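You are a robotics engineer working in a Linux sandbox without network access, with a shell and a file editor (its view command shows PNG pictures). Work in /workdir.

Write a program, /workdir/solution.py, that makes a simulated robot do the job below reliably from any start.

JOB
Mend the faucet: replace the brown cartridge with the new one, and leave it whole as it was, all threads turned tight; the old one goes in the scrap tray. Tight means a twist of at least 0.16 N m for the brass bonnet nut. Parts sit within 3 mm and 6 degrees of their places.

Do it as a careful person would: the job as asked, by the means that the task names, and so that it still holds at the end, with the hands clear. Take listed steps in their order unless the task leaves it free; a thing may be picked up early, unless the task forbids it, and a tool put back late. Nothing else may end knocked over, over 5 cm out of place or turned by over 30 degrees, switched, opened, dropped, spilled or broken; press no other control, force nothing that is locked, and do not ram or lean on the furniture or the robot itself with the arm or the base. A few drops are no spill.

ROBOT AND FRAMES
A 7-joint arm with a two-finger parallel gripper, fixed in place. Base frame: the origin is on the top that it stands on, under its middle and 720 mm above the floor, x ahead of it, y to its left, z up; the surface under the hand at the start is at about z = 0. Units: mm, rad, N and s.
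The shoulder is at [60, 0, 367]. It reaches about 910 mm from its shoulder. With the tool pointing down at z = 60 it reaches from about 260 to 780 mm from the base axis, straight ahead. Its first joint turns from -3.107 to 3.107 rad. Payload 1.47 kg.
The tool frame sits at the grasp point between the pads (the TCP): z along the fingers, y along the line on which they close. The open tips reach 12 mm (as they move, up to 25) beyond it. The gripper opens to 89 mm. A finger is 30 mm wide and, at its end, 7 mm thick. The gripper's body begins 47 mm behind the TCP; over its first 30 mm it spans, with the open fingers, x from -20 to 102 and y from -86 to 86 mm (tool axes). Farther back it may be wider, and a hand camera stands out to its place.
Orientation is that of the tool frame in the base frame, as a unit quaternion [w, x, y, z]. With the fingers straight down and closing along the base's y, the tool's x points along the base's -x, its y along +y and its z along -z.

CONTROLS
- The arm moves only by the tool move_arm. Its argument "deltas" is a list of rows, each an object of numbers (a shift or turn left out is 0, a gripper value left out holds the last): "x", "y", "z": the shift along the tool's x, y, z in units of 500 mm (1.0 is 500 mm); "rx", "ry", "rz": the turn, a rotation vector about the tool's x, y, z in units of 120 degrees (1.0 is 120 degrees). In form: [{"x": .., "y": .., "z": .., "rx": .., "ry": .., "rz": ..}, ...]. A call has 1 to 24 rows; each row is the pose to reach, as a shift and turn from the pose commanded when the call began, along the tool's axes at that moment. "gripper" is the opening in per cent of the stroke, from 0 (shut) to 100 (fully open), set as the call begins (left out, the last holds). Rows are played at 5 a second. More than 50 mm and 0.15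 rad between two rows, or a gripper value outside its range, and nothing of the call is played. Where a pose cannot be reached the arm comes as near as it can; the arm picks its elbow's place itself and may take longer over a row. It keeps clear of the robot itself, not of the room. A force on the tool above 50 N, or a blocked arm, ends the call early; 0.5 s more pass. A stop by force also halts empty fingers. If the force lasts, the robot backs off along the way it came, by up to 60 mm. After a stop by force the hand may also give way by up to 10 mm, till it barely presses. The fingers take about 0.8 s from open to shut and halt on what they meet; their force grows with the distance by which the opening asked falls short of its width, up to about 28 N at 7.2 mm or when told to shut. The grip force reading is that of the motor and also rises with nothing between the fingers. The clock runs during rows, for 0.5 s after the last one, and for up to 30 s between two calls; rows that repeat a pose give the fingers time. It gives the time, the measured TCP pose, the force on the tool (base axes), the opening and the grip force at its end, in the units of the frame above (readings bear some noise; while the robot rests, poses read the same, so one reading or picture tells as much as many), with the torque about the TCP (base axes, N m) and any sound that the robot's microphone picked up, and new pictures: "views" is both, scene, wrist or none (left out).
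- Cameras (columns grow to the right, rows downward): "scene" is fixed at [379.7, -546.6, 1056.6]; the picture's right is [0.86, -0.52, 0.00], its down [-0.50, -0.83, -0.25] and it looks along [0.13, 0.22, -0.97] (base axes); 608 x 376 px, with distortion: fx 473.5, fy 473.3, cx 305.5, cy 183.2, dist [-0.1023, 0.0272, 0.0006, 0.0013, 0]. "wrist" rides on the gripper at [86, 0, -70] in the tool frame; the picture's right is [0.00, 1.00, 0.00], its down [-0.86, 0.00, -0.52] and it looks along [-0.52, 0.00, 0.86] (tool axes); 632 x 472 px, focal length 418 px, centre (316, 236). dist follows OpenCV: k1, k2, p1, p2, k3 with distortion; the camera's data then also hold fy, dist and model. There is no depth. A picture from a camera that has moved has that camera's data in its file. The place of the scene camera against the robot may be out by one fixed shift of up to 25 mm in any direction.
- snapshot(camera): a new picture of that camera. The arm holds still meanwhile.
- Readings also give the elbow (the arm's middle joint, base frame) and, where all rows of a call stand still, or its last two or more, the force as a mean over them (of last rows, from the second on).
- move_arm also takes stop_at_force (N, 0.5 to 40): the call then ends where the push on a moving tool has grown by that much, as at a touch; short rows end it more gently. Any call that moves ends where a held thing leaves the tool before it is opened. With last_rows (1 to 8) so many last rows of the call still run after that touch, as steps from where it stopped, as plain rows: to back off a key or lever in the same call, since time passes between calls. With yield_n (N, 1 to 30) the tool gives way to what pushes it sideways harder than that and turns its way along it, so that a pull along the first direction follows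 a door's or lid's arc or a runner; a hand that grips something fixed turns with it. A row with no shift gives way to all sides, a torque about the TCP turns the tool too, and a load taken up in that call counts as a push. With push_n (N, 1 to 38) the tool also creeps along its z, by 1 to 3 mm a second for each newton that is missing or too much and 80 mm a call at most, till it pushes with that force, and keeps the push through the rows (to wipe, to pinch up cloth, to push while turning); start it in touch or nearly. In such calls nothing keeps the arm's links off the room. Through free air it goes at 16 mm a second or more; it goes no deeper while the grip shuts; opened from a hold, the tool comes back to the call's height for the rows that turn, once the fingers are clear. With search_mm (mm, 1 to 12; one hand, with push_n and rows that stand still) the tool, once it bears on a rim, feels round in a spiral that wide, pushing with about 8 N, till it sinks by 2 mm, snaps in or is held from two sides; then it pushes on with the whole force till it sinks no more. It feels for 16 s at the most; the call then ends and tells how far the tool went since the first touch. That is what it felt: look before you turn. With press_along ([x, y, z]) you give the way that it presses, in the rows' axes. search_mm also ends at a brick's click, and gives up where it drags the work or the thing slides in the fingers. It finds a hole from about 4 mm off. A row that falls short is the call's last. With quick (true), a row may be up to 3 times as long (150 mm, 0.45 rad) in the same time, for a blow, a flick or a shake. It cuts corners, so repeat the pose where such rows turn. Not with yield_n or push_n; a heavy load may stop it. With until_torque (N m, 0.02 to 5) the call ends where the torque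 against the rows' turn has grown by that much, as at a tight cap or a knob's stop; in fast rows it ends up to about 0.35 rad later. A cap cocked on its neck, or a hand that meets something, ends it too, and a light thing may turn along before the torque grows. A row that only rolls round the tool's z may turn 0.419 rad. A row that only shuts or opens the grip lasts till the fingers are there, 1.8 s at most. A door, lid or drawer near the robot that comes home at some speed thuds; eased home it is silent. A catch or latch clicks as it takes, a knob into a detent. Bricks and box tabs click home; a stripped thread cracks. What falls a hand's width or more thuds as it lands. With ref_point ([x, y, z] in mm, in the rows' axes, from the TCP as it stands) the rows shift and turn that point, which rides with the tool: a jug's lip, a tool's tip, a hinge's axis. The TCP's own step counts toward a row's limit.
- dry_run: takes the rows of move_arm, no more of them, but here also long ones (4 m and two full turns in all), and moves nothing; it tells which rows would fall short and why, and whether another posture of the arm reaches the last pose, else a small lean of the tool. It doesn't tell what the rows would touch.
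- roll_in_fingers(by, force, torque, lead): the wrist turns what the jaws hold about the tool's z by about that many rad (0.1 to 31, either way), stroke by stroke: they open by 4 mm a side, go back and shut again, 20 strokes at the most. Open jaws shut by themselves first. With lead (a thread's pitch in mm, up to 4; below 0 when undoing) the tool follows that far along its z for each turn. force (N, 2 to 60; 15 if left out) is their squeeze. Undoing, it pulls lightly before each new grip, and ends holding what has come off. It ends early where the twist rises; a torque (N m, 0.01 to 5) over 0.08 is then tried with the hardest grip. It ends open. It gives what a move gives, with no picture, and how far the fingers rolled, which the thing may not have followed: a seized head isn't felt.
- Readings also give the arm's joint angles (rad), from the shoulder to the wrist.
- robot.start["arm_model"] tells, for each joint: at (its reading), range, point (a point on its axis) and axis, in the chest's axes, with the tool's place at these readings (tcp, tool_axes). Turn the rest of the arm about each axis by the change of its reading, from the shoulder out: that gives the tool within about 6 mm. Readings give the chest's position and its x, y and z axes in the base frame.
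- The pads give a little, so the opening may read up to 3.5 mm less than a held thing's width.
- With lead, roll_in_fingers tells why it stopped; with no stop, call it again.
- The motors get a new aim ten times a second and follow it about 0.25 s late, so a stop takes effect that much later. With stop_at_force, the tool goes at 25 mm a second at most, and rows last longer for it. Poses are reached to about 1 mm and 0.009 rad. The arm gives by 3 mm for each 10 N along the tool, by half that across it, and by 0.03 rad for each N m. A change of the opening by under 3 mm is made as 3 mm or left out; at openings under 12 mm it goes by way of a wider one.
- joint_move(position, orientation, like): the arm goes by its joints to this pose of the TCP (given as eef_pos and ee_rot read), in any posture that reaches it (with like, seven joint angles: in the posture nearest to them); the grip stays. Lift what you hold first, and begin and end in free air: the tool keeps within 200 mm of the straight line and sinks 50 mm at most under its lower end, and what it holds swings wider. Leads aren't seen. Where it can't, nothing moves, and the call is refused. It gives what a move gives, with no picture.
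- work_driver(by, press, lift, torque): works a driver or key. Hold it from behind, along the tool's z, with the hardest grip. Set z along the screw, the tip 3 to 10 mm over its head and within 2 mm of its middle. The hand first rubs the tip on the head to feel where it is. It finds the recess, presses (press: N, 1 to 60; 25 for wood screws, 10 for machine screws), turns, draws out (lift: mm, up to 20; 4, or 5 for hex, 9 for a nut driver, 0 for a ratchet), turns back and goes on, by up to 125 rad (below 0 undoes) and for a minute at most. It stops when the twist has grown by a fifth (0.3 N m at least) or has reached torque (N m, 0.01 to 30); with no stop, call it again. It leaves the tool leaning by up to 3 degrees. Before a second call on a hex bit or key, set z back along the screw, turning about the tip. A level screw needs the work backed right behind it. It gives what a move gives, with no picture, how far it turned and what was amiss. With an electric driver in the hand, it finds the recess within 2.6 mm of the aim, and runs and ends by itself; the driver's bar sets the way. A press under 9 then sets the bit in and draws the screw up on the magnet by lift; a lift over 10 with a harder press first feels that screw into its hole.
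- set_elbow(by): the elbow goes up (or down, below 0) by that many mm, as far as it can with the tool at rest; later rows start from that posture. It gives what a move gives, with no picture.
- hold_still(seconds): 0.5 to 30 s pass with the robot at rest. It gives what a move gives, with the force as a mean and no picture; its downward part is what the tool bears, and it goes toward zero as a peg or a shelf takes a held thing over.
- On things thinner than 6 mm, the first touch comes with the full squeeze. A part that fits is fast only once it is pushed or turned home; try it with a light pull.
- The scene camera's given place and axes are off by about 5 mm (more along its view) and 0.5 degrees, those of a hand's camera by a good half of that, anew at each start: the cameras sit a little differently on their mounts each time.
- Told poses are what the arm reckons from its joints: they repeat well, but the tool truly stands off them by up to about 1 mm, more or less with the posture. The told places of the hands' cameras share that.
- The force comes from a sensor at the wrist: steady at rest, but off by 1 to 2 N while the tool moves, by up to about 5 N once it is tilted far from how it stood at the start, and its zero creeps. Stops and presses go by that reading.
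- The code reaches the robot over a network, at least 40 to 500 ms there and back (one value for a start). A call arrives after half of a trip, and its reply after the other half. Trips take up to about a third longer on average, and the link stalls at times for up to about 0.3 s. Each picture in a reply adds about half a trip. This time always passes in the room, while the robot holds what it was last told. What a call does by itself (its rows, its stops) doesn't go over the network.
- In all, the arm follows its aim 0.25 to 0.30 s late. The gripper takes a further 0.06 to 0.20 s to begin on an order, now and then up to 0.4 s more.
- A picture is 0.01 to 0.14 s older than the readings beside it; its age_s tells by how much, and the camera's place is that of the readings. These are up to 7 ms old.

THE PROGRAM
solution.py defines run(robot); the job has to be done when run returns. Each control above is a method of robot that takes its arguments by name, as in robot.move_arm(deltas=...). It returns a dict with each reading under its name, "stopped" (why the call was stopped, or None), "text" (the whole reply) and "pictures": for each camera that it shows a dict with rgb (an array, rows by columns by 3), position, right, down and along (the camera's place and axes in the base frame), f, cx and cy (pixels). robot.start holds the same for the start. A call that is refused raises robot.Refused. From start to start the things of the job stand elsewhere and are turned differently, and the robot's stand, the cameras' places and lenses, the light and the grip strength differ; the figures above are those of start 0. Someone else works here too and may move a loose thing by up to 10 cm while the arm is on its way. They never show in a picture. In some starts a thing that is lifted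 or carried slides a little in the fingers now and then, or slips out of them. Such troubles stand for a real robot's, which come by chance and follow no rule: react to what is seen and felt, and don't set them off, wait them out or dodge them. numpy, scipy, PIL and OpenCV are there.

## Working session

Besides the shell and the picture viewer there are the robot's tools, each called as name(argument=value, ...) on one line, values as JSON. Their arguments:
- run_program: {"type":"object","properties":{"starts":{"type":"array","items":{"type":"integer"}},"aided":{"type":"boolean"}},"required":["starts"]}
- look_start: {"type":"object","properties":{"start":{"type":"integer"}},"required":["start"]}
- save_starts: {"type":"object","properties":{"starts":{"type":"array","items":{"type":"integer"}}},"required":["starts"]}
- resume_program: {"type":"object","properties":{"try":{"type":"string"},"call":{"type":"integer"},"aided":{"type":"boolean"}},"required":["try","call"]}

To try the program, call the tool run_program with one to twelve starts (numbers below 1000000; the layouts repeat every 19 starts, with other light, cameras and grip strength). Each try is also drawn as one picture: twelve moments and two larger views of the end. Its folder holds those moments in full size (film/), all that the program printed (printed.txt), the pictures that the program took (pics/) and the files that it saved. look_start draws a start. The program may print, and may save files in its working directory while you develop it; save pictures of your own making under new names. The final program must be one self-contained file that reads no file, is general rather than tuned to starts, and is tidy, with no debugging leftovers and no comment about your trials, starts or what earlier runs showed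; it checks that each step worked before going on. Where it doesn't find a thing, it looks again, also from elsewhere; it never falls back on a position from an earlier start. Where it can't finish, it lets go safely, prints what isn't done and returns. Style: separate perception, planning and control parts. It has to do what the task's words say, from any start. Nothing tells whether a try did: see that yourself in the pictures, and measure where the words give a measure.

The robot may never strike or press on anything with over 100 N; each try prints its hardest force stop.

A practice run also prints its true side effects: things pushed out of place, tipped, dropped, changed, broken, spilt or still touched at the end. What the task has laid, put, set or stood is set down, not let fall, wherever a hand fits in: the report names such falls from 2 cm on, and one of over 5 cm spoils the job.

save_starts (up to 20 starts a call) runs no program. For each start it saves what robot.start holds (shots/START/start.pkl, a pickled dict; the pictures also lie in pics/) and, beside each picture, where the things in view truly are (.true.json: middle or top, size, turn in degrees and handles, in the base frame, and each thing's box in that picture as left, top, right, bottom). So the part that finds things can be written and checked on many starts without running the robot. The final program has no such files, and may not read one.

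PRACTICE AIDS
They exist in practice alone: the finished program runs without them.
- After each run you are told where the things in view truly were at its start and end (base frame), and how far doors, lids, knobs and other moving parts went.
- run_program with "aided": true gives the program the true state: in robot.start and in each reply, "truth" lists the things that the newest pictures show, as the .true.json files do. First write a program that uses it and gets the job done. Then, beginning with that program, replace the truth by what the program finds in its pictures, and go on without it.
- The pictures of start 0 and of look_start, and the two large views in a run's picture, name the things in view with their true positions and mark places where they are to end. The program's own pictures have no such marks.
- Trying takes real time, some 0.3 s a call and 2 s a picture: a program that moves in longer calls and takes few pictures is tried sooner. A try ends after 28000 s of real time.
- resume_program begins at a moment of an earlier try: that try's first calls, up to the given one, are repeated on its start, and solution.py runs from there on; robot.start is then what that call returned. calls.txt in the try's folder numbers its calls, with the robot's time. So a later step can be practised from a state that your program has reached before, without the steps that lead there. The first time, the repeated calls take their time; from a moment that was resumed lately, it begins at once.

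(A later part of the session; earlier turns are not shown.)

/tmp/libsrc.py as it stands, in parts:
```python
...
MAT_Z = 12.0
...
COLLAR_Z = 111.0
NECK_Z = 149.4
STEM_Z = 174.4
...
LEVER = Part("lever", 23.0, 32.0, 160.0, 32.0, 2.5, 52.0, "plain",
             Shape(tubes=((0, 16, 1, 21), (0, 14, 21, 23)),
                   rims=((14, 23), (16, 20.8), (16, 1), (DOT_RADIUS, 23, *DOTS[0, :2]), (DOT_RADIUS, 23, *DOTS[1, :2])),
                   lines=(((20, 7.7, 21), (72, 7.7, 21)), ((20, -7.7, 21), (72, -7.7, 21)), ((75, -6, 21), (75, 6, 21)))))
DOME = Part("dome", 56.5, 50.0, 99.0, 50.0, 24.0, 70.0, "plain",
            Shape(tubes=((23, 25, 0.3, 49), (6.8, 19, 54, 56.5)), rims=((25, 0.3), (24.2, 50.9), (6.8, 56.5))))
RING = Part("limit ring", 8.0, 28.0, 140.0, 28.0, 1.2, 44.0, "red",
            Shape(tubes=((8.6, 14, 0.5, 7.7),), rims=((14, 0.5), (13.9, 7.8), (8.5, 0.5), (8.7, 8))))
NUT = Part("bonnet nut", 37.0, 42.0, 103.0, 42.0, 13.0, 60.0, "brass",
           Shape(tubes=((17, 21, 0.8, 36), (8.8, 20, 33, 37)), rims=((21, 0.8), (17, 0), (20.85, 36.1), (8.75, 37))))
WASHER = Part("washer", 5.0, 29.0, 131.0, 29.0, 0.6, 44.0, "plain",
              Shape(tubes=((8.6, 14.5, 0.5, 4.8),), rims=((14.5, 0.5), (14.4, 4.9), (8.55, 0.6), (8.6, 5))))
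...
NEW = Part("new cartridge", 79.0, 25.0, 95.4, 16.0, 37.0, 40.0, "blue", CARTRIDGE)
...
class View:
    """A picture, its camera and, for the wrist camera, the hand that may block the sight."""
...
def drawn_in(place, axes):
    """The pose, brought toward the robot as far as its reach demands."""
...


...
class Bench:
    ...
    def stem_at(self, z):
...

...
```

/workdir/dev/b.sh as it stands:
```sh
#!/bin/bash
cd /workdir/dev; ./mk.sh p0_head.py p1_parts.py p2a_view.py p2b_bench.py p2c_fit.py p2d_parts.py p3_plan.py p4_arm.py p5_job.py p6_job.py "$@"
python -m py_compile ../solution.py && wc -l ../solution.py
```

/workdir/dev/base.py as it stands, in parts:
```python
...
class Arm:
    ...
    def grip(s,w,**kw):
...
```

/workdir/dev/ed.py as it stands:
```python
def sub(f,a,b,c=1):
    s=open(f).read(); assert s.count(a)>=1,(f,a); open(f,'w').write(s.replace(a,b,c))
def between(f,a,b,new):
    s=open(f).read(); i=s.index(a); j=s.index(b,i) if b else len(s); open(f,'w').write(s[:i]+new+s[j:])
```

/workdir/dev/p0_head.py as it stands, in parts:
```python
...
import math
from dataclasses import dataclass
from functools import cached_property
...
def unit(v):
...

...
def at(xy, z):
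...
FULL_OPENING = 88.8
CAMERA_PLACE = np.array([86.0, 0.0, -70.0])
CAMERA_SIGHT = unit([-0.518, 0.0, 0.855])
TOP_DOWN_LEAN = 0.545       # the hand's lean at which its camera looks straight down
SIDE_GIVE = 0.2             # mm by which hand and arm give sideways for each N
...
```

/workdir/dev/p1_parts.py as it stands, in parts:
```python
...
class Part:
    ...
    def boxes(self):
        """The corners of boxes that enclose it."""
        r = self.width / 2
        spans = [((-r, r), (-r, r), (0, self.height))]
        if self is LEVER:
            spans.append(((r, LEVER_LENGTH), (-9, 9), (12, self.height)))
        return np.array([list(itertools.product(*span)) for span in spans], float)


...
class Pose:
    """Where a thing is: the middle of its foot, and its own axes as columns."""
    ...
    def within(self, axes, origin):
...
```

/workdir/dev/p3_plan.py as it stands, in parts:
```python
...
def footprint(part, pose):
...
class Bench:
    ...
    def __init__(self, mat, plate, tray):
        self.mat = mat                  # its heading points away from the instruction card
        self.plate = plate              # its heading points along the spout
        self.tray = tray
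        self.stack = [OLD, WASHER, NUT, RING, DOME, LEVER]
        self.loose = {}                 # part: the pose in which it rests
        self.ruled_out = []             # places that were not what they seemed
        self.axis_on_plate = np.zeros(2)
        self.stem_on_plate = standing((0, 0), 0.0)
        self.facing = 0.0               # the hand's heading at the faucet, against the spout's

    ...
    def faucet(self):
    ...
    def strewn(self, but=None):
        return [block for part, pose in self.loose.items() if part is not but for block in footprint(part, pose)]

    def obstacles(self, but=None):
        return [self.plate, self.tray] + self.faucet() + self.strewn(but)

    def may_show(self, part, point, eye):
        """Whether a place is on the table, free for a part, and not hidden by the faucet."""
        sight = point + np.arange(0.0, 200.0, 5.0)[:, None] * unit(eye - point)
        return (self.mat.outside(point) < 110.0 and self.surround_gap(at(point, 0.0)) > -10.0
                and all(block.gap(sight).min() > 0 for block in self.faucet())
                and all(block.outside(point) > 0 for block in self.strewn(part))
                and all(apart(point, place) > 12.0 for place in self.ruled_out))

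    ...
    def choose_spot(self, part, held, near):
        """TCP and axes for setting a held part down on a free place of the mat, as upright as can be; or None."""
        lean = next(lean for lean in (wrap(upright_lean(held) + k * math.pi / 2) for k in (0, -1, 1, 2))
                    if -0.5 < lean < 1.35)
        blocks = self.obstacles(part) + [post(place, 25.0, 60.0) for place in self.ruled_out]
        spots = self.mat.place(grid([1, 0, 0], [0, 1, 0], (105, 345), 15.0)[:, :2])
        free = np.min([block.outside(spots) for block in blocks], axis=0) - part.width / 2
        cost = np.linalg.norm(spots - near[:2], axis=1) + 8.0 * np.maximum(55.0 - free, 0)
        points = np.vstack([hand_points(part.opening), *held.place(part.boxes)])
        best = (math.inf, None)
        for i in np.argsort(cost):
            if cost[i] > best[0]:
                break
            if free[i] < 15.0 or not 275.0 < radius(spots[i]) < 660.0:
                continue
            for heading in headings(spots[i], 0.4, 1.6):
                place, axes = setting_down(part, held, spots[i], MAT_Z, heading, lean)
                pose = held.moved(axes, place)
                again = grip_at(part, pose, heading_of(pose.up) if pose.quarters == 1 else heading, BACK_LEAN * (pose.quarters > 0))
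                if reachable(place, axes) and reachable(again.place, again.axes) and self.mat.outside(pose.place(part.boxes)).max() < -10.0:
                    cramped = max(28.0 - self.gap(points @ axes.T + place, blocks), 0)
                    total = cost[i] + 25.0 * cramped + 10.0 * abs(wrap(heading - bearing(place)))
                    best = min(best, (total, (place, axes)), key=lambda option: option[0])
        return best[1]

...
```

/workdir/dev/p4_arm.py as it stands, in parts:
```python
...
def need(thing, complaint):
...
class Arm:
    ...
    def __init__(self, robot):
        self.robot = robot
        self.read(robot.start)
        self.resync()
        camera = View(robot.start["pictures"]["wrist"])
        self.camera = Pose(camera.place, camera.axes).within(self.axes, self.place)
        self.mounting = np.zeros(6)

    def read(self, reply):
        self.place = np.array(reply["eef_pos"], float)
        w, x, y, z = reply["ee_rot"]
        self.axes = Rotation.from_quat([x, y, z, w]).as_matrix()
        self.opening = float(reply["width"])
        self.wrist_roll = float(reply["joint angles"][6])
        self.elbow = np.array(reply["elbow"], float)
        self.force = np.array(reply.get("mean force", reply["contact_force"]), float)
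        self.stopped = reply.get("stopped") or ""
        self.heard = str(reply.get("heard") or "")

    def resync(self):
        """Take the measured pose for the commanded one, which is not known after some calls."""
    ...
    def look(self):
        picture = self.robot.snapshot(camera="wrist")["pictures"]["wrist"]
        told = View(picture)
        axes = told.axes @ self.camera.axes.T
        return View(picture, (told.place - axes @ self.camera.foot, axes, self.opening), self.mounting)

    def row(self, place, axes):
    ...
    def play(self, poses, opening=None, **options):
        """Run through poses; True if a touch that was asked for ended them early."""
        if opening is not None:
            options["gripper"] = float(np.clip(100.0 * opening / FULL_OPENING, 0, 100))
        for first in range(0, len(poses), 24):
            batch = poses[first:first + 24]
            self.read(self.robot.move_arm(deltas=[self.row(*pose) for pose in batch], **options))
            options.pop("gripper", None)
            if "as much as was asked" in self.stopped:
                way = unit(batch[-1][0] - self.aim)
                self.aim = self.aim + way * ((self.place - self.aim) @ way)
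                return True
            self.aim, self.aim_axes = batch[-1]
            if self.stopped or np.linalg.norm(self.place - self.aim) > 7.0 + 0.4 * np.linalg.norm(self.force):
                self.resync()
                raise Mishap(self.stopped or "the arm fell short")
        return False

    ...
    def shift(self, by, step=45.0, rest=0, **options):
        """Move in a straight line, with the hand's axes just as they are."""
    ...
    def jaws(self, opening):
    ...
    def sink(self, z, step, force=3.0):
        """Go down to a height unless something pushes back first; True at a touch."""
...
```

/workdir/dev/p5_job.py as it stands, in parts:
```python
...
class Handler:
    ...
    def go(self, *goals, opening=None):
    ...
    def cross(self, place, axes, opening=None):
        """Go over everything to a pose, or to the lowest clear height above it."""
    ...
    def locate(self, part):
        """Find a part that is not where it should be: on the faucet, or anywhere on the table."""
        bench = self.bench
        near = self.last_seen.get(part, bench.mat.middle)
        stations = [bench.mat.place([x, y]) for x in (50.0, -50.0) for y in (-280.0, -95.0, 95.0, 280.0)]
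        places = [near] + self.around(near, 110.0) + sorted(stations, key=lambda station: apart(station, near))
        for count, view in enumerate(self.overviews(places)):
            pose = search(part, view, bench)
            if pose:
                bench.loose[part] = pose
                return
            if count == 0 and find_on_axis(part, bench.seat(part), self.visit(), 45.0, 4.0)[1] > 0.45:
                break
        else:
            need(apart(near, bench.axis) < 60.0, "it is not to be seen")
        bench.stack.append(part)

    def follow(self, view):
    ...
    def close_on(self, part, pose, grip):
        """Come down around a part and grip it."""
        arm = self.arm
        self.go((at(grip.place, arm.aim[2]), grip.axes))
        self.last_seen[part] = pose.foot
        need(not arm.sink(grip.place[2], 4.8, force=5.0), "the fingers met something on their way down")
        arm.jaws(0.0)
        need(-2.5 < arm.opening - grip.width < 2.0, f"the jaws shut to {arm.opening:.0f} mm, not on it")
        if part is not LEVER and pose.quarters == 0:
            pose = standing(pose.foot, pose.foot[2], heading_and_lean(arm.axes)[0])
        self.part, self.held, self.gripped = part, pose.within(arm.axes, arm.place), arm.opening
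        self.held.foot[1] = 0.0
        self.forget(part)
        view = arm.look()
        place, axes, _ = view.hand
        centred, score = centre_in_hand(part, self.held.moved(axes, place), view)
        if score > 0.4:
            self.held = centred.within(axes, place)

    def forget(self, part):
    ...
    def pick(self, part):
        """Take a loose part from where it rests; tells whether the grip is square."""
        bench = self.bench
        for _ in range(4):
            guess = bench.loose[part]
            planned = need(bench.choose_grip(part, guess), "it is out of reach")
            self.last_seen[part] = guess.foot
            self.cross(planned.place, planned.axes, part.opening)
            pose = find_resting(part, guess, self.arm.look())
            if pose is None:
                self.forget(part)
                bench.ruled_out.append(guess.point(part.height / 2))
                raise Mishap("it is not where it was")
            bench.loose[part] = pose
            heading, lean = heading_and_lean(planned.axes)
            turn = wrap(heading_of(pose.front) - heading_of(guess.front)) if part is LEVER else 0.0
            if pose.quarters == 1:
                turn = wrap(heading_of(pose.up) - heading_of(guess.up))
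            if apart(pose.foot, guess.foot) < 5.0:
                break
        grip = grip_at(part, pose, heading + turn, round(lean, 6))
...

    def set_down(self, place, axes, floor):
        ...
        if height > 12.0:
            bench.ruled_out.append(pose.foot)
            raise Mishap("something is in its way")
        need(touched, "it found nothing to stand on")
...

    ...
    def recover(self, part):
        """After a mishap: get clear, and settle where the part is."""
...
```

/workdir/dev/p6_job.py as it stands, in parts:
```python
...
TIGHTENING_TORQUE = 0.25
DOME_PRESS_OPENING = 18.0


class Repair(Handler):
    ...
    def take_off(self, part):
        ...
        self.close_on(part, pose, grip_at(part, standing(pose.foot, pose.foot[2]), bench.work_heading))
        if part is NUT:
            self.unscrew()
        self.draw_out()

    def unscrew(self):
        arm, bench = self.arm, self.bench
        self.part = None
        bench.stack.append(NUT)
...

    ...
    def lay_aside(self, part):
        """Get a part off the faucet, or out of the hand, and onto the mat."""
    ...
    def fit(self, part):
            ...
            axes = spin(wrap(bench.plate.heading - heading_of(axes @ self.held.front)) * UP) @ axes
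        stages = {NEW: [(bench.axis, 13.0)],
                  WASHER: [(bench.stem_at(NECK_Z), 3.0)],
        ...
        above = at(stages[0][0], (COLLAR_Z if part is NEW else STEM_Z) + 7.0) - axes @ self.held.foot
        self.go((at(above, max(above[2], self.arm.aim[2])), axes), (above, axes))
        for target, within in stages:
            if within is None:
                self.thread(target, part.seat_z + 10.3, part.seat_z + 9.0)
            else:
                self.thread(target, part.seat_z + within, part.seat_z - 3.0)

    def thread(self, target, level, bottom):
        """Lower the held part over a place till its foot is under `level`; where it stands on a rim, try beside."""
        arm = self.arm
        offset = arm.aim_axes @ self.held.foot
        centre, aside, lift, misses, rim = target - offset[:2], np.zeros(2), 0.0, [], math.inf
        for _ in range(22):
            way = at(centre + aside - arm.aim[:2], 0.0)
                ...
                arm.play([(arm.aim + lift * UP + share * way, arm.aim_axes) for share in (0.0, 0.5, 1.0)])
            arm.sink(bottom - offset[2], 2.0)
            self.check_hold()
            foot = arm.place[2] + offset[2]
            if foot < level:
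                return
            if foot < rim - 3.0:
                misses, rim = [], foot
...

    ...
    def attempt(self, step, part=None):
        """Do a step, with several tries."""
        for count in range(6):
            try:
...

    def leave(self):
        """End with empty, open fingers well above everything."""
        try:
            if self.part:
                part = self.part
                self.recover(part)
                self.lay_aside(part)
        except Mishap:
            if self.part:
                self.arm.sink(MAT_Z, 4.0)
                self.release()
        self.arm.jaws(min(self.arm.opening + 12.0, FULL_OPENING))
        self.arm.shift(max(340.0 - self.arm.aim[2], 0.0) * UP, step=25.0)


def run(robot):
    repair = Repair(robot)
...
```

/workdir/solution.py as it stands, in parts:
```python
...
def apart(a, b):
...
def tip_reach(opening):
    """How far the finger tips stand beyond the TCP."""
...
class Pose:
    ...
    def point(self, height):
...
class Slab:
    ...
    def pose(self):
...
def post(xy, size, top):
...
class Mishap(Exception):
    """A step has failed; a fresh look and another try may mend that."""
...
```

```bash
cd /workdir/dev && cat > e1.py <<'E'
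from ed import *
sub('p0_head.py','''CAMERA_PLACE = np.array([86.0, 0.0, -70.0])
CAMERA_SIGHT = unit([-0.518, 0.0, 0.855])
''','''CAMERA_PLACE = np.array([86.26, 0.0, -70.0])
CAMERA_SIGHT = unit([-0.5173, 0.0, 0.8558])
CAMERA_AXES = np.column_stack([[0, 1, 0], np.cross(CAMERA_SIGHT, [0, 1, 0]), CAMERA_SIGHT])
''')
sub('p4_arm.py','''        self.robot = robot
        self.read(robot.start)
        self.resync()
        camera = View(robot.start["pictures"]["wrist"])
        self.camera = Pose(camera.place, camera.axes).within(self.axes, self.place)
        self.mounting = np.zeros(6)
''','''        self.robot = robot
        self.mounting = np.zeros(6)                 # the wrist camera's true pose against the told one
        self.bias, self.looks = np.zeros(3), 0      # the TCP's reading against the place that the camera's data give
        self.read(robot.start)
        self.resync()
''')
sub('p4_arm.py','''np.array(reply["eef_pos"], float)
''','''np.array(reply["eef_pos"], float) - self.bias
''')
sub('p4_arm.py','''        axes = told.axes @ self.camera.axes.T
        return View(picture, (told.place - axes @ self.camera.foot, axes, self.opening), self.mounting)
''','''        axes = told.axes @ CAMERA_AXES.T
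        place = told.place - axes @ CAMERA_PLACE
        self.looks += 1
        drift = (self.place - place) / min(self.looks, 12)
        self.bias, self.place, self.aim = self.bias + drift, self.place - drift, self.aim - drift
        return View(picture, (place, axes, self.opening), self.mounting)
''')
sub('p4_arm.py','''            self.read(self.robot.move_arm(deltas=[self.row(*pose) for pose in batch], **options))
''','''            reply = self.robot.move_arm(deltas=[self.row(*pose) for pose in batch], **options)
            self.read(reply)
''')
sub('p4_arm.py','''            if self.stopped or np.linalg.norm(self.place - self.aim) > 7.0 + 0.4 * np.linalg.norm(self.force):
''','''            if self.stopped or "out of reach" in reply["text"]:
''')
sub('p1_parts.py','''        """The corners of boxes that enclose it."""''','''        """Boxes that enclose it, each as a lattice of points."""''')
sub('p1_parts.py','''        return np.array([list(itertools.product(*span)) for span in spans], float)''','''        return np.array([list(itertools.product(*(np.linspace(*ends, 5) for ends in span))) for span in spans])''')
E
python e1.py; grep -n "boxes" p*.py | grep -v "def \|finger_boxes"; grep -h "out of reach" ../runs/01*/log.txt | grep -v set_ | cut -c1-250 | head; grep -h -o "\[['\"].*" ../runs/01[5-7]*/log.txt | sed -E 's/[0-9.]+/N/g' | sort | uniq -c | sort -rn | cut -c1-330
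```

```text
p2a_view.py:17:    """Opposite corners of boxes around the fingers, in the tool frame."""
p2a_view.py:39:        """The same view less what some boxes hide. Their corners count in `frame`, or else in the tool frame."""
p2a_view.py:41:        view.blinds = self.blinds + [(frame or Pose(*self.hand[:2]), box) for box in boxes]
p2b_bench.py:159:    clear = view.past(FAUCET_BOXES, pose).past(LEVER.boxes * [1.1, 1.6, 1.0], standing(plate.middle, LEVER.seat_z, heading))
p2d_parts.py:117:            if (view.shows(pose.place(part.boxes)).mean() > 0.8 and has_colour(part, pose, view)
p3_plan.py:234:        points = np.vstack([hand_points(part.opening), *held.place(part.boxes)])
p3_plan.py:245:                if reachable(place, axes) and reachable(again.place, again.axes) and self.mat.outside(pose.place(part.boxes)).max() < -10.0:
p5_job.py:22:        return self.held.place(self.part.boxes) if self.part else []
62 lift bonnet nut move_arm {} t208.6 p[149.7, -486.0, 226.6] F[0.5, 0.0, -0.9] M[-0.01, 0.07, 0.0] w42.1 g27.9 q[-2.484, 1.754, 1.958, 1.976, -1.593, 1.998, -3.063] ['out of reach, approached as far as the arm can: row 5 (row 5: joint 7 at its end (
64 carry bonnet nut move_arm {'views': 'wrist'} t210.9 p[150.6, -484.8, 226.1] F[0.0, -0.1, -0.7] M[0.01, 0.0, 0.0] w42.1 g28.1 q[-2.51, 1.684, 1.909, 1.979, -1.543, 1.929, -3.061] ['out of reach, approached as far as the arm can: row 2 (row 2: joint
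145 new cartridge/install.fit.visit.cross.go move15  t349.1 p[749.2, -186.5, 179.2] F[0.0, 0.2, -0.4] w15.6 q7 -0.506 ['out of reach, approached as far as the arm can: row 1 (row 1: joint 1 at its end (1 is at the shoulder); short by 23.0 mm and 0.0 
!!! MISHAP ('it is out of reach',)
!!! MISHAP ('it is out of reach',)
!!! MISHAP ('it is out of reach',)
!!! MISHAP ('it is out of reach',)
!!! MISHAP ('it is out of reach',)
!!! MISHAP ('it is out of reach',)
    101 ['hardest press of base, trunk or arm so far: N N', 'stops so far: N']
     85 ["stopped in row N: the force on the tool changed by as much as was asked; the commanded pose now lies on the row's line, as far along as the tool got"]
     25 ['hardest press of base, trunk or arm so far: N N']
     17 ['out of reach, approached as far as the arm can: row N']
      7 ['hardest press of base, trunk or arm so far: N N', 'stops so far: N', "stopped in row N: the force on the tool changed by as much as was asked; the commanded pose now lies on the row's line, as far along as the tool got"]
      5 ['fingers rolled: -N', 'strokes: N']
      4 ['heard: pop']
      4 ['fingers rolled: -N', 'strokes: N', 'stopped: it has come off its thread and is still held']
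      3 ['the upper arm leant on something, up to N N', 'hardest press of base, trunk or arm so far: N N']
      3 ['heard: snap']
      3 ['fingers rolled: N', 'strokes: N']
      3 ['fingers rolled: N', 'strokes: N', 'stopped: the twist at the wrist rose to the torque asked for']
      2 ['the upper arm leant on something, up to N N', 'hardest press of base, trunk or arm so far: N N', 'stops so far: N']
      1 ['the upper arm leant on something, up to N N', 'hardest press of base, trunk or arm so far: N N', 'stops so far: N', 'stopped in row N: the arm was blocked (upper arm on something outside); the commanded pose is now the measured one']
      1 ['the upper arm leant on something, up to N N', 'hardest press of base, trunk or arm so far: N N', "stopped in row N: the force on the tool changed by as much as was asked; the commanded pose now lies on the row's line, as far along as the tool got"]
      1 ['out of reach, approached as far as the arm can: row N (row N: joint N at its end (N is at the shoulder); short by N mm and N rad)', 'hardest press of base, trunk or arm so far: N N', 'stops so far: N']
      1 ['heard: snap', 'hardest press of base, trunk or arm so far: N N', 'stops so far: N']
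      1 ['hardest press of base, trunk or arm so far: N N', 'stops so far: N', 'fingers rolled: N', 'strokes: N']
      1 ['hardest press of base, trunk or arm so far: N N', 'stops so far: N', 'fingers rolled: N', 'strokes: N', 'stopped: the twist at the wrist rose to the torque asked for']
      1 ['hardest press of base, trunk or arm so far: N N', "stopped in row N: the force on the tool changed by as much as was asked; the commanded pose now lies on the row's line, as far along as the tool got"]
```

```bash
cd /workdir/dev && cat > e2.py <<'E'
from ed import *
sub('p4_arm.py','''            if self.stopped or "out of reach" in reply["text"]:
''','''            if self.stopped or "out of reach" in reply["text"] and np.linalg.norm(self.place - self.aim) > 3.0:
''')
sub('p6_job.py','''        for target, within in stages:
            if within is None:
                self.thread(target, part.seat_z + 10.3, part.seat_z + 9.0)
            else:
                self.thread(target, part.seat_z + within, part.seat_z - 3.0)
''','''        if part is NUT:
            self.thread(stem, part.seat_z + 10.3, part.seat_z + 9.0)
        need(self.thread(target, part.seat_z + SEATED_WITHIN[part], part.seat_z - 5.0), "it finds no seat")
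''')
between('p6_job.py','        stages = {NEW:','        self.go((at(above','''        stem = bench.stem_at(STEM_Z if part is LEVER else NECK_Z)
        target = bench.axis if part in (NEW, NUT, DOME) else stem
        above = at(stem if part is NUT else target, (COLLAR_Z if part is NEW else STEM_Z) + 7.0) - axes @ self.held.foot
''')
sub('p6_job.py','''DOME_PRESS_OPENING = 18.0
''','''DOME_PRESS_OPENING = 18.0
SEATED_WITHIN = {NEW: 13.0, WASHER: 3.0, NUT: 6.5, RING: 3.0, DOME: 4.5, LEVER: 4.0}    # before it is pressed or turned
''')
sub('p6_job.py','''        """Lower the held part over a place till its foot is under `level`; where it stands on a rim, try beside."""
''','''        """Lower the held part over a place till its foot is under `level`; where it stands on a rim, try beside.

        Tells whether it then bears on something.
        """
''')
sub('p6_job.py','''            arm.sink(bottom - offset[2], 2.0)
''','''            touched = arm.sink(bottom - offset[2], 2.0)
''')
sub('p6_job.py','''            if foot < level:
                return
''','''            if foot < level:
                return touched
''')
sub('p6_job.py','''        arm, bench = self.arm, self.bench
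        home = DOME''','''        arm = self.arm
        home = DOME''')
between('p6_job.py','    def leave(self):','def run(robot):','''    def leave(self):
        """End with empty, open fingers well above everything."""
        arm, part = self.arm, self.part
        if part:
            with suppress(Mishap, self.robot.Refused):
                self.recover(part)
                self.lay_aside(part)
        with suppress(Mishap, self.robot.Refused):
            if self.part:
                arm.sink(MAT_Z, 4.0)
        with suppress(Mishap, self.robot.Refused):
            arm.jaws(min(arm.opening + 12.0, FULL_OPENING))
            arm.shift(drawn_in(at(arm.aim, max(340.0, arm.aim[2])), arm.aim_axes)[0] - arm.aim, step=25.0)


''')
sub('p0_head.py','from dataclasses','from contextlib import suppress\nfrom dataclasses')
E
python e2.py; sed -n 165,215p p6_job.py; grep -h "fit.thread" ../runs/01[67]*/log.txt | grep -v "lever" | sed -E "s/; the commanded pose now lies on the row's line, as far along as the tool got//; s/the force on the tool changed by as much as was asked/touch/" | cut -c1-160
```

```text
        if part is NEW:
            self.press_cartridge()
        if part is NUT:
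            self.tighten()
        else:
            self.release()
            bench.stack.append(part)
        self.rise()
        if part is DOME:
            self.press_dome()
        self.inspect(part)

    def fit(self, part):
        """Bring the held part over the faucet and lower it onto its seat."""
        bench = self.bench
        slide = self.follow(self.visit())
        need(part is not NEW or abs(slide) < 2.2, "it has slid in the fingers")
        axes = hand_axes(bench.work_heading, upright_lean(self.held))
        if part is LEVER:
            axes = spin(wrap(bench.plate.heading - heading_of(axes @ self.held.front)) * UP) @ axes
        stem = bench.stem_at(STEM_Z if part is LEVER else NECK_Z)
        target = bench.axis if part in (NEW, NUT, DOME) else stem
        above = at(stem if part is NUT else target, (COLLAR_Z if part is NEW else STEM_Z) + 7.0) - axes @ self.held.foot
        self.go((at(above, max(above[2], self.arm.aim[2])), axes), (above, axes))
        if part is NUT:
            self.thread(stem, part.seat_z + 10.3, part.seat_z + 9.0)
        need(self.thread(target, part.seat_z + SEATED_WITHIN[part], part.seat_z - 5.0), "it finds no seat")

    def thread(self, target, level, bottom):
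        """Lower the held part over a place till its foot is under `level`; where it stands on a rim, try beside.

        Tells whether it then bears on something.
        """
        arm = self.arm
        offset = arm.aim_axes @ self.held.foot
        centre, aside, lift, misses, rim = target - offset[:2], np.zeros(2), 0.0, [], math.inf
        for _ in range(22):
            way = at(centre + aside - arm.aim[:2], 0.0)
            if lift or np.linalg.norm(way) > 0.4:
                arm.play([(arm.aim + lift * UP + share * way, arm.aim_axes) for share in (0.0, 0.5, 1.0)])
            touched = arm.sink(bottom - offset[2], 2.0)
            self.check_hold()
            foot = arm.place[2] + offset[2]
            if foot < level:
                return touched
            if foot < rim - 3.0:
                misses, rim = [], foot
            misses.append((aside, arm.place[:2] - centre))
            aside, lift = next_peck(misses), 2.0
        raise Mishap("it does not go on")

159 new cartridge/install.fit.thread move13 {'stop_at_force': 3.0} t369.8 p[217.0, -290.1, 171.7] F[0.2, 0.5, 0.2] w15.7 q7 0.946 E663 ["stopped in row 7: touch
160 new cartridge/install.fit.thread move3  t371.2 p[217.0, -290.1, 173.5] F[0.1, 0.0, -0.6] w15.7 q7 0.949 E663 
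161 new cartridge/install.fit.thread move10 {'stop_at_force': 3.0} t372.6 p[217.0, -289.8, 169.7] F[0.7, -0.2, -3.7] w15.7 q7 0.946 E663 ["stopped in row 4: tou
185 washer/install.fit.thread move24 {'stop_at_force': 3.0} t415.1 p[217.3, -291.4, 161.3] F[0.1, 0.0, -0.3] w28.7 q7 0.901 E663 
186 washer/install.fit.thread move3 {'stop_at_force': 3.0} t416.6 p[217.3, -291.6, 158.2] F[0.0, -0.1, 0.2] w28.7 q7 0.892 E663 ["stopped in row 3: touch"]
201 bonnet nut/install.fit.thread move24 {'stop_at_force': 3.0} t446.4 p[217.0, -291.1, 171.4] F[0.1, 0.0, -1.1] w42.0 q7 0.927 E663 
202 bonnet nut/install.fit.thread move11 {'stop_at_force': 3.0} t449.3 p[217.2, -290.9, 148.7] F[0.1, -0.1, -0.9] w42.0 q7 0.876 E663 
203 bonnet nut/install.fit.thread move3  t450.7 p[217.1, -290.0, 148.8] F[0.1, 0.0, -0.9] w42.0 q7 0.88 E663 
204 bonnet nut/install.fit.thread move6 {'stop_at_force': 3.0} t452.1 p[217.1, -290.0, 146.3] F[0.1, 0.2, -0.8] w42.0 q7 0.873 E663 ["stopped in row 3: touch"]
219 limit ring/install.fit.thread move23 {'stop_at_force': 3.0} t579.9 p[216.9, -291.4, 165.8] F[0.3, 0.3, 0.3] w28.0 q7 0.855 E664 ["stopped in row 23: touch"]
233 dome/install.fit.thread move24 {'stop_at_force': 3.0} t606.2 p[217.1, -290.5, 180.2] F[0.5, -0.2, -0.5] w50.0 q7 0.895 E664 
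234 dome/install.fit.thread move19 {'stop_at_force': 3.0} t610.6 p[217.4, -290.5, 146.9] F[0.5, -0.1, 0.8] w50.0 q7 0.848 E663 ["stopped in row 19: touch"]
153 new cartridge/install.fit.thread move13 {'stop_at_force': 3.0} t430.8 p[149.0, -487.2, 170.5] F[0.1, 0.1, -0.7] w15.6 q7 0.511 E618 ["stopped in row 6: touc
154 new cartridge/install.fit.thread move3  t432.2 p[148.1, -487.4, 173.1] F[0.3, -0.1, -0.7] w15.6 q7 0.513 E618 
155 new cartridge/install.fit.thread move10 {'stop_at_force': 3.0} t433.6 p[148.9, -487.2, 169.2] F[0.8, -1.5, -4.4] w15.6 q7 0.508 E617 ["stopped in row 4: tou
201 new cartridge/install.fit.thread move13 {'stop_at_force': 3.0} t500.9 p[148.1, -487.2, 170.1] F[0.7, -0.6, -3.8] w15.6 q7 0.586 E624 ["stopped in row 6: tou
245 new cartridge/install.fit.thread move13 {'stop_at_force': 3.0} t566.0 p[149.1, -486.9, 169.8] F[0.2, -0.2, 0.6] w15.6 q7 0.607 E624 ["stopped in row 7: touc
273 washer/install.fit.thread move24 {'stop_at_force': 3.0} t611.3 p[149.2, -488.0, 160.0] F[0.4, 0.0, -0.2] w28.5 q7 0.677 E624 
274 washer/install.fit.thread move3 {'stop_at_force': 3.0} t612.8 p[149.0, -487.8, 156.9] F[0.4, 0.2, 0.1] w28.5 q7 0.674 E623 ["stopped in row 3: touch"]
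289 bonnet nut/install.fit.thread move24 {'stop_at_force': 3.0} t641.4 p[148.0, -487.7, 171.0] F[0.3, -0.1, -0.8] w42.1 q7 0.672 E628 
290 bonnet nut/install.fit.thread move11 {'stop_at_force': 3.0} t644.3 p[148.0, -487.8, 149.3] F[0.4, -0.1, -1.1] w42.1 q7 0.649 E621 
291 bonnet nut/install.fit.thread move3  t645.6 p[148.3, -486.8, 148.8] F[0.5, 0.0, -1.0] w42.1 q7 0.649 E621 
292 bonnet nut/install.fit.thread move6 {'stop_at_force': 3.0} t647.1 p[148.5, -486.6, 144.4] F[0.4, 0.2, 0.0] w42.1 q7 0.646 E619 ["stopped in row 4: touch"]
334 limit ring/install.fit.thread move23 {'stop_at_force': 3.0} t808.4 p[148.6, -487.9, 166.3] F[0.1, -0.6, 0.5] w27.3 q7 0.642 E625 ["stopped in row 23: touch"
349 dome/install.fit.thread move24 {'stop_at_force': 3.0} t835.9 p[148.3, -487.1, 180.5] F[0.4, -0.4, -0.4] w49.9 q7 0.628 E628 
350 dome/install.fit.thread move19 {'stop_at_force': 3.0} t840.4 p[148.3, -487.1, 146.8] F[0.3, -0.1, 0.3] w49.9 q7 0.583 E617 ["stopped in row 19: touch"]
139 new cartridge/install.fit.thread move13 {'stop_at_force': 3.0} t346.2 p[368.2, -302.3, 169.7] F[0.3, -0.2, 0.5] w15.7 q7 1.466 E650 ["stopped in row 8: touc
192 new cartridge/install.fit.thread move13 {'stop_at_force': 3.0} t422.5 p[368.3, -301.1, 169.2] F[0.2, 0.0, 0.6] w15.7 q7 1.436 E650 ["stopped in row 8: touch
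218 washer/install.fit.thread move24 {'stop_at_force': 3.0} t467.0 p[368.3, -301.8, 159.9] F[0.4, -0.5, -0.2] w28.8 q7 1.447 E648 
219 washer/install.fit.thread move3 {'stop_at_force': 3.0} t468.4 p[368.4, -302.0, 156.7] F[0.2, -0.4, 0.4] w28.8 q7 1.449 E647 ["stopped in row 3: touch"]
233 bonnet nut/install.fit.thread move24 {'stop_at_force': 3.0} t495.0 p[367.7, -301.2, 170.6] F[0.2, -0.3, -0.8] w42.0 q7 1.426 E650 
234 bonnet nut/install.fit.thread move11 {'stop_at_force': 3.0} t497.8 p[367.6, -301.4, 149.2] F[0.2, -0.7, -0.9] w42.0 q7 1.429 E645 
235 bonnet nut/install.fit.thread move3  t499.1 p[367.6, -301.4, 149.4] F[0.2, -0.9, -1.0] w42.0 q7 1.429 E645 
236 bonnet nut/install.fit.thread move6 {'stop_at_force': 3.0} t500.5 p[368.3, -301.7, 144.9] F[0.7, -1.0, 0.4] w42.0 q7 1.433 E644 ["stopped in row 4: touch"]
251 limit ring/install.fit.thread move23 {'stop_at_force': 3.0} t617.8 p[367.7, -302.4, 166.9] F[0.2, -0.2, 0.8] w28.0 q7 1.323 E648 ["stopped in row 23: touch"
267 dome/install.fit.thread move24 {'stop_at_force': 3.0} t646.2 p[367.7, -301.3, 179.5] F[0.2, -0.1, -0.3] w49.3 q7 1.361 E652 
268 dome/install.fit.thread move19 {'stop_at_force': 3.0} t650.5 p[367.8, -301.5, 147.2] F[0.3, -0.4, 0.8] w49.3 q7 1.306 E643 ["stopped in row 19: touch"]
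```

```bash
cd /workdir/dev && cat > e3.py <<'E'
from ed import *
sub('p3_plan.py','''        self.ruled_out = []             # places that were not what they seemed
''','''        self.doubted = []               # places where a close look did not show the part expected
        self.bumps = []                 # blocks for things that were felt and not seen
''')
sub('p3_plan.py','''        return [block for part, pose in self.loose.items() if part is not but for block in footprint(part, pose)]
''','''        return [block for part, pose in self.loose.items() if part is not but for block in footprint(part, pose)]
''')
sub('p3_plan.py','''self.faucet() + self.strewn(but)

''','''self.faucet() + self.strewn(but) + self.bumps

''')
sub('p3_plan.py','''                and all(apart(point, place) > 12.0 for place in self.ruled_out))''','''                and sum(apart(point, place) < 12.0 for place in self.doubted) < 2)''')
sub('p3_plan.py','''        blocks = self.obstacles(part) + [post(place, 25.0, 60.0) for place in self.ruled_out]
''','''        blocks = self.obstacles(part)
''')
sub('p5_job.py','''                bench.ruled_out.append(guess.point(part.height / 2))''','''                bench.doubted.append(guess.point(part.height / 2))''')
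sub('p5_job.py','''            bench.ruled_out.append(pose.foot)
''','''            bench.bumps.append(post(pose.foot, 25.0, floor + height))
''')
sub('p5_job.py','''        need(not arm.sink(grip.place[2], 4.8, force=5.0), "the fingers met something on their way down")
''','''        if arm.sink(grip.place[2], 4.8, force=5.0):
            tips = [arm.place + arm.axes @ [0.0, side * (arm.opening / 2 + 4.0), tip_reach(arm.opening)] for side in (-1, 1)]
            self.bench.bumps += [post(tip, 6.0, tip[2]) for tip in tips]
            raise Mishap("the fingers met something on their way down")
''')
sub('p5_job.py','''        self.held.foot[1] = 0.0
        self.forget(part)
''','''        self.held.foot[1] = 0.0
        self.forget(part)
        self.bench.doubted, self.bench.bumps = [], []
''')
sub('p5_job.py','''        else:
            need(apart(near, bench.axis) < 60.0, "it is not to be seen")
''','''        else:
            bench.doubted = []
            need(apart(near, bench.axis) < 60.0, "it is not to be seen")
''')
sub('p6_job.py','for count in range(6):','for count in range(8):')
E
python e3.py; cat > lint.py <<'E'
import ast,sys,builtins,re
src=open('/workdir/solution.py').read(); t=ast.parse(src)
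names=[n.id for n in ast.walk(t) if isinstance(n,ast.Name) and isinstance(n.ctx,ast.Load)]; attrs=[n.attr for n in ast.walk(t) if isinstance(n,ast.Attribute) and isinstance(n.ctx,ast.Load)]
top=set()
for n in t.body:
    if isinstance(n,(ast.FunctionDef,ast.ClassDef)): top.add(n.name)
    elif isinstance(n,ast.Assign): top|={x.id for a in n.targets for x in ast.walk(a) if isinstance(x,ast.Name)}
    elif isinstance(n,(ast.Import,ast.ImportFrom)): top|={(a.asname or a.name).split('.')[0] for a in n.names}
print('unused top',[x for x in top if x not in names])
for c in t.body:
    if isinstance(c,ast.ClassDef):
        print(c.name,'unused',[f.name for f in c.body if isinstance(f,ast.FunctionDef) and f.name not in attrs and f.name[0]!='_'],{n.attr for n in ast.walk(c) if isinstance(n,ast.Attribute) and isinstance(n.ctx,ast.Store) and n.attr not in attrs})
fs=[f for n in t.body for f in ([n] if isinstance(n,ast.FunctionDef) else n.body if isinstance(n,ast.ClassDef) else []) if isinstance(f,ast.FunctionDef)]
for f in fs:
    st={n.id for n in ast.walk(f) if isinstance(n,ast.Name) and isinstance(n.ctx,ast.Store)}|{a.arg for n in ast.walk(f) if isinstance(n,ast.arguments) for a in n.args+n.kwonlyargs+[x for x in (n.vararg,n.kwarg) if x]}|{n.name for n in ast.walk(f) if isinstance(n,(ast.FunctionDef,ast.ExceptHandler)) and n is not f and n.name}
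    ld={n.id for n in ast.walk(f) if isinstance(n,ast.Name) and isinstance(n.ctx,ast.Load)}
    if st-ld-{'_','self'}: print(f.name,'unused',st-ld-{'_','self'})
    if ld-st-top-set(dir(builtins)): print(f.name,'UNDEFINED',ld-st-top-set(dir(builtins)))
print('max line',max(map(len,src.split('\n'))),'lines',src.count('\n'))
E
./b.sh && python lint.py; grep -n ruled_out *.py | grep -v "^e"; ./b.sh w.py; timeout 500 python t20.py | tail -22
```

```text
1765 ../solution.py
unused top ['run']
Shape unused [] set()
Part unused [] set()
Pose unused [] set()
Slab unused [] set()
View unused [] set()
Sighting unused [] set()
Grip unused [] set()
Bench unused [] set()
Mishap unused [] set()
Arm unused [] set()
Handler unused [] set()
Repair unused [] set()
max line 140 lines 1765
1826 ../solution.py
0 r412 face-0.80 vp[True, True, True] | lev d155 h0.0 | dom d167 h0.0 | lim d174 h0.4 | bon d224 h0.0 | was d245 h0.0 | old d260 h0.0 | NEW r717 l0.30 room23 | re r653 True room47 ['47', '32', '36', '27', '39', '34'] 0.3s
1 r311 face-0.30 vp[True, True, True] | lev d150 h0.0 | dom d173 h0.0 | lim d160 h0.0 | bon d232 h0.0 | was d162 h0.0 | old d389 h0.0 | NEW r702 l0.00 room29 ['29', '30', '38', '29', '43', '29'] 0.3s
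2 r328 face-0.80 vp[True, True, True] | lev d148 h0.0 | dom d166 h-1.2 | lim d245 h0.0 | bon d324 h0.0 | was d333 h-0.4 | old d230 h0.0 | NEW r748 l0.30 room21 | re r658 True room59 ['59', '28', '67', '34', '26', '38'] 0.3s
3 r494 face-0.81 vp[True, True, True] | lev d152 h0.0 | dom d176 h0.0 | lim d145 h0.0 | bon d174 h0.0 | was d227 h0.0 | old d258 h0.0 | NEW r833 l0.65 room23 | re r656 True room36 ['36', '28', '52', '30', '40', '29'] 0.3s
4 r434 face-1.45 vp[True, True, True] | lev d143 h0.0 | dom d163 h0.0 | lim d149 h-0.8 | bon d180 h0.0 | was d158 h-1.6 | old d362 h0.0 l0.30 | NEW r708 l0.00 room29 ['29', '24', '33', '30', '65', '30'] 0.3s
5 r470 face-1.21 vp[True, True, True] | lev d147 h0.0 | dom d158 h0.0 | lim d153 h0.0 | bon d174 h0.0 | was d165 h0.0 | old d347 h0.0 l0.15 | NEW r819 l0.65 room16 | re r600 True room23 ['23', '42', '37', '28', '34', '45'] 0.3s
6 r385 face-0.74 vp[True, True, True] | lev d146 h-0.4 | dom d172 h0.0 | lim d160 h-0.8 | bon d209 h0.4 | was d226 h0.0 | old d180 h0.0 | NEW r785 l0.50 room62 | re r656 True room58 ['58', '44', '21', '20', '53', '28'] 0.3s
7 r435 face-0.90 vp[True, True, True] | lev d160 h0.0 | dom d168 h-0.4 | lim d158 h-1.2 | bon d220 h0.0 | was d239 h0.0 | old d215 h0.0 | NEW r683 l0.00 room31 ['31', '29', '37', '29', '49', '40'] 0.4s
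8 r438 face-0.25 vp[True, True, True] | lev d152 h0.0 | dom d157 h0.0 | lim d163 h0.0 | bon d174 h0.0 | was d178 h0.0 | old d281 h0.0 | NEW r721 l0.30 room23 | re r640 True room39 ['39', '43', '29', '30', '24', '32'] 0.3s
9 r470 face-0.08 vp[True, True, True] | lev d141 h-1.2 | dom d155 h0.0 | lim d146 h-0.4 | bon d200 h0.0 | was d219 h0.0 | old d243 h-0.4 | NEW r767 l0.30 room23 | re r650 True room47 ['47', '36', '40', '27', '35', '30'] 0.3s
10 r430 face-0.99 vp[True, True, True] | lev d150 h-0.4 | dom d181 h-0.4 | lim d177 h0.0 | bon d231 h0.0 | was d255 h0.0 | old d206 h0.0 | NEW r799 l0.50 room32 | re r648 True room46 ['46', '44', '36', '29', '56', '29'] 0.4s
11 r363 face-0.03 vp[True, True, True] | lev d151 h0.0 | dom d155 h0.0 | lim d161 h-0.4 | bon d162 h1.2 | was d161 h-1.2 | old d303 h0.0 | NEW r692 l0.00 room29 ['29', '21', '24', '26', '36', '28'] 0.3s
12 r463 face-0.86 vp[True, True, True] | lev d151 h0.0 | dom d172 h-0.4 | lim d168 h-0.4 | bon d230 h0.0 | was d156 h1.2 | old d199 h0.0 | NEW r813 l0.50 room69 | re r530 True room25 ['25', '20', '35', '23', '54', '28'] 0.4s
13 r485 face-1.33 vp[True, True, True] | lev d139 h0.4 | dom d159 h0.0 | lim d164 h0.8 | bon d173 h-0.4 | was d144 h0.0 | old d229 h0.0 | NEW r739 l0.30 room23 | re r659 True room54 ['54', '31', '26', '20', '31', '28'] 0.3s
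14 r464 face-0.26 vp[True, True, True] | lev d142 h0.8 | dom d158 h0.0 | lim d147 h0.0 | bon d175 h0.8 | was d167 h0.8 | old d224 h0.0 | NEW r762 l0.30 room37 | re r648 True room28 ['28', '25', '27', '22', '39', '29'] 0.3s
15 r518 face-0.47 vp[True, True, True] | lev d141 h0.8 | dom d158 h0.0 | lim d153 h0.0 | bon d179 h0.0 | was d238 h-0.8 | old d228 h0.0 l0.15 | NEW r753 l0.30 room10 | re r656 True room51 ['51', '22', '28', '22', '40', '30'] 0.4s
16 r492 face-0.98 vp[True, True, True] | lev d149 h-0.4 | dom d152 h0.4 | lim d147 h0.0 | bon d187 h0.0 | was d225 h0.0 | old d250 h0.0 | NEW r736 l0.30 room20 | re r561 True room27 ['27', '36', '44', '28', '31', '28'] 0.4s
17 r479 face-0.41 vp[True, True, True] | lev d141 h0.8 | dom d157 h0.0 | lim d150 h0.0 | bon d172 h0.4 | was d192 h0.0 | old d250 h0.0 | NEW r797 l0.50 room49 | re r653 True room45 ['45', '28', '23', '31', '39', '30'] 0.3s
18 r323 face0.12 vp[True, True, True] | lev d152 h-0.4 | dom d165 h0.4 | lim d158 h0.4 | bon d230 h0.0 | was d230 h0.0 | old d364 h0.0 | NEW r801 l0.50 room21 | re r656 True room45 ['45', '55', '24', '23', '29', '36'] 0.3s
```

run_program(starts=[5,6,7,8], aided=true)

```text
start 5: the program ran to its end; ended at 738 s after 282 calls; force stops 0; side effects: none; picture: runs/018_start5/film.png
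truly, at the start (base frame, mm): faucet body middle [18.0, -479.0, 62.0], turned -71.0 degrees; new cartridge middle [299.0, -783.0, 52.0], turned -54.0 degrees; chrome faucet lever middle [16.0, -480.0, 169.0], turned -71.0 degrees; chrome dome cover middle [44.0, -470.0, 127.0], turned -71.0 degrees; scrap tray top [342.0, -673.0, 16.0], turned 14.0 degrees; leaflet middle [319.0, -345.0, 133.0], turned -45.0 degrees; white guest towel middle [505.0, -39.0, 176.0], its own corners [[419.0, 31.0, 60.0], [574.0, -122.0, 59.0], [592.0, -107.0, 88.0], [436.0, 45.0, 88.0]], 11% lying open
truly, at the end (base frame, mm): faucet body middle [18.0, -479.0, 62.0], turned -71.0 degrees; chrome faucet lever middle [15.0, -481.0, 169.0], turned -71.0 degrees; chrome dome cover middle [44.0, -470.0, 127.0], turned -94.0 degrees; brown cartridge middle [335.0, -662.0, 56.0], turned 24.0 degrees; scrap tray top [342.0, -673.0, 16.0], turned 14.0 degrees; scrap tray middle [342.0, -673.0, 25.0], turned 14.0 degrees; leaflet middle [319.0, -345.0, 133.0], turned -45.0 degrees; faucet parts board middle [107.0, -547.0, 6.0], turned -43.0 degrees; small red t-shirt middle [611.0, -757.0, 38.0], its own corners (two of the hem, then the upper outer ends) [[559.0, -815.0, 7.0], [597.0, -767.0, 6.0], [705.0, -791.0, 11.0], [519.0, -759.0, 6.0]], the middle of its top edge [692.0, -707.0, 7.0], 19% lying open
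new cartridge: stopped in row 8: the held thing left the tool; the commanded pose is now the measured one
bonnet nut: stopped in row 5: the held thing left the tool; the commanded pose is now the measured one
The faucet is mended.

start 6: the program ran to its end; ended at 831 s after 409 calls; force stops 0; side effects: none; picture: runs/018_start6/film.png
truly, at the start (base frame, mm): faucet body middle [43.0, -405.0, 62.0], turned -42.0 degrees; new cartridge middle [323.0, -740.0, 52.0], turned 90.0 degrees; chrome faucet lever middle [41.0, -406.0, 169.0], turned -42.0 degrees; chrome dome cover middle [61.0, -385.0, 127.0], turned -42.0 degrees; scrap tray top [209.0, -488.0, 16.0], turned 150.0 degrees
truly, at the end (base frame, mm): faucet body middle [43.0, -405.0, 62.0], turned -42.0 degrees; chrome faucet lever middle [41.0, -407.0, 170.0], turned -42.0 degrees; chrome dome cover middle [62.0, -384.0, 127.0], turned -42.0 degrees; brown cartridge middle [209.0, -492.0, 56.0], turned 24.0 degrees; scrap tray top [209.0, -488.0, 16.0], turned 150.0 degrees; leaflet middle [320.0, -345.0, 133.0], turned -45.0 degrees; scrap tray middle [209.0, -488.0, 25.0], turned 150.0 degrees; faucet parts board middle [125.0, -540.0, 6.0], turned -45.0 degrees
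new cartridge: it does not go on
limit ring: it does not go on
The faucet is mended.

start 7: the program ran to its end; ended at 616 s after 266 calls; force stops 0; side effects: none; picture: runs/018_start7/film.png
truly, at the start (base frame, mm): faucet body middle [66.0, -453.0, 62.0], turned -48.0 degrees; new cartridge middle [374.0, -607.0, 52.0], turned -32.0 degrees; chrome faucet lever middle [65.0, -454.0, 169.0], turned -48.0 degrees; chrome dome cover middle [87.0, -434.0, 127.0], turned -48.0 degrees; scrap tray top [220.0, -603.0, 16.0], turned 93.0 degrees
truly, at the end (base frame, mm): faucet body middle [66.0, -453.0, 62.0], turned -48.0 degrees; chrome faucet lever middle [64.0, -456.0, 169.0], turned -47.0 degrees; chrome dome cover middle [87.0, -434.0, 127.0], turned -25.0 degrees; brown cartridge middle [222.0, -598.0, 56.0], turned 15.0 degrees; scrap tray top [220.0, -603.0, 16.0], turned 93.0 degrees; scrap tray middle [220.0, -603.0, 25.0], turned 93.0 degrees; leaflet middle [295.0, -337.0, 133.0], turned -45.0 degrees; faucet parts board middle [90.0, -504.0, 6.0], turned -45.0 degrees
The faucet is mended.

start 8: the program ran to its end; ended at 741 s after 270 calls; force stops 0; side effects: none; picture: runs/018_start8/film.png
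truly, at the start (base frame, mm): faucet body middle [15.0, -463.0, 62.0], turned -19.0 degrees; new cartridge middle [384.0, -644.0, 52.0], turned -106.0 degrees; chrome faucet lever middle [14.0, -465.0, 169.0], turned -19.0 degrees; chrome dome cover middle [24.0, -437.0, 127.0], turned -19.0 degrees; scrap tray top [252.0, -601.0, 16.0], turned 14.0 degrees; leaflet middle [312.0, -343.0, 133.0], turned -44.0 degrees; faucet parts board middle [111.0, -539.0, 6.0], turned -43.0 degrees; scrap tray middle [252.0, -601.0, 25.0], turned 14.0 degrees
truly, at the end (base frame, mm): faucet body middle [15.0, -463.0, 62.0], turned -19.0 degrees; chrome faucet lever middle [14.0, -466.0, 170.0], turned -19.0 degrees; chrome dome cover middle [24.0, -437.0, 127.0], turned -20.0 degrees; brown cartridge middle [254.0, -601.0, 56.0], turned 18.0 degrees; scrap tray top [252.0, -601.0, 16.0], turned 14.0 degrees; scrap tray middle [252.0, -601.0, 25.0], turned 14.0 degrees; leaflet middle [312.0, -343.0, 133.0], turned -44.0 degrees; faucet parts board middle [111.0, -539.0, 6.0], turned -43.0 degrees
bonnet nut: the arm fell short
The faucet is mended.
```

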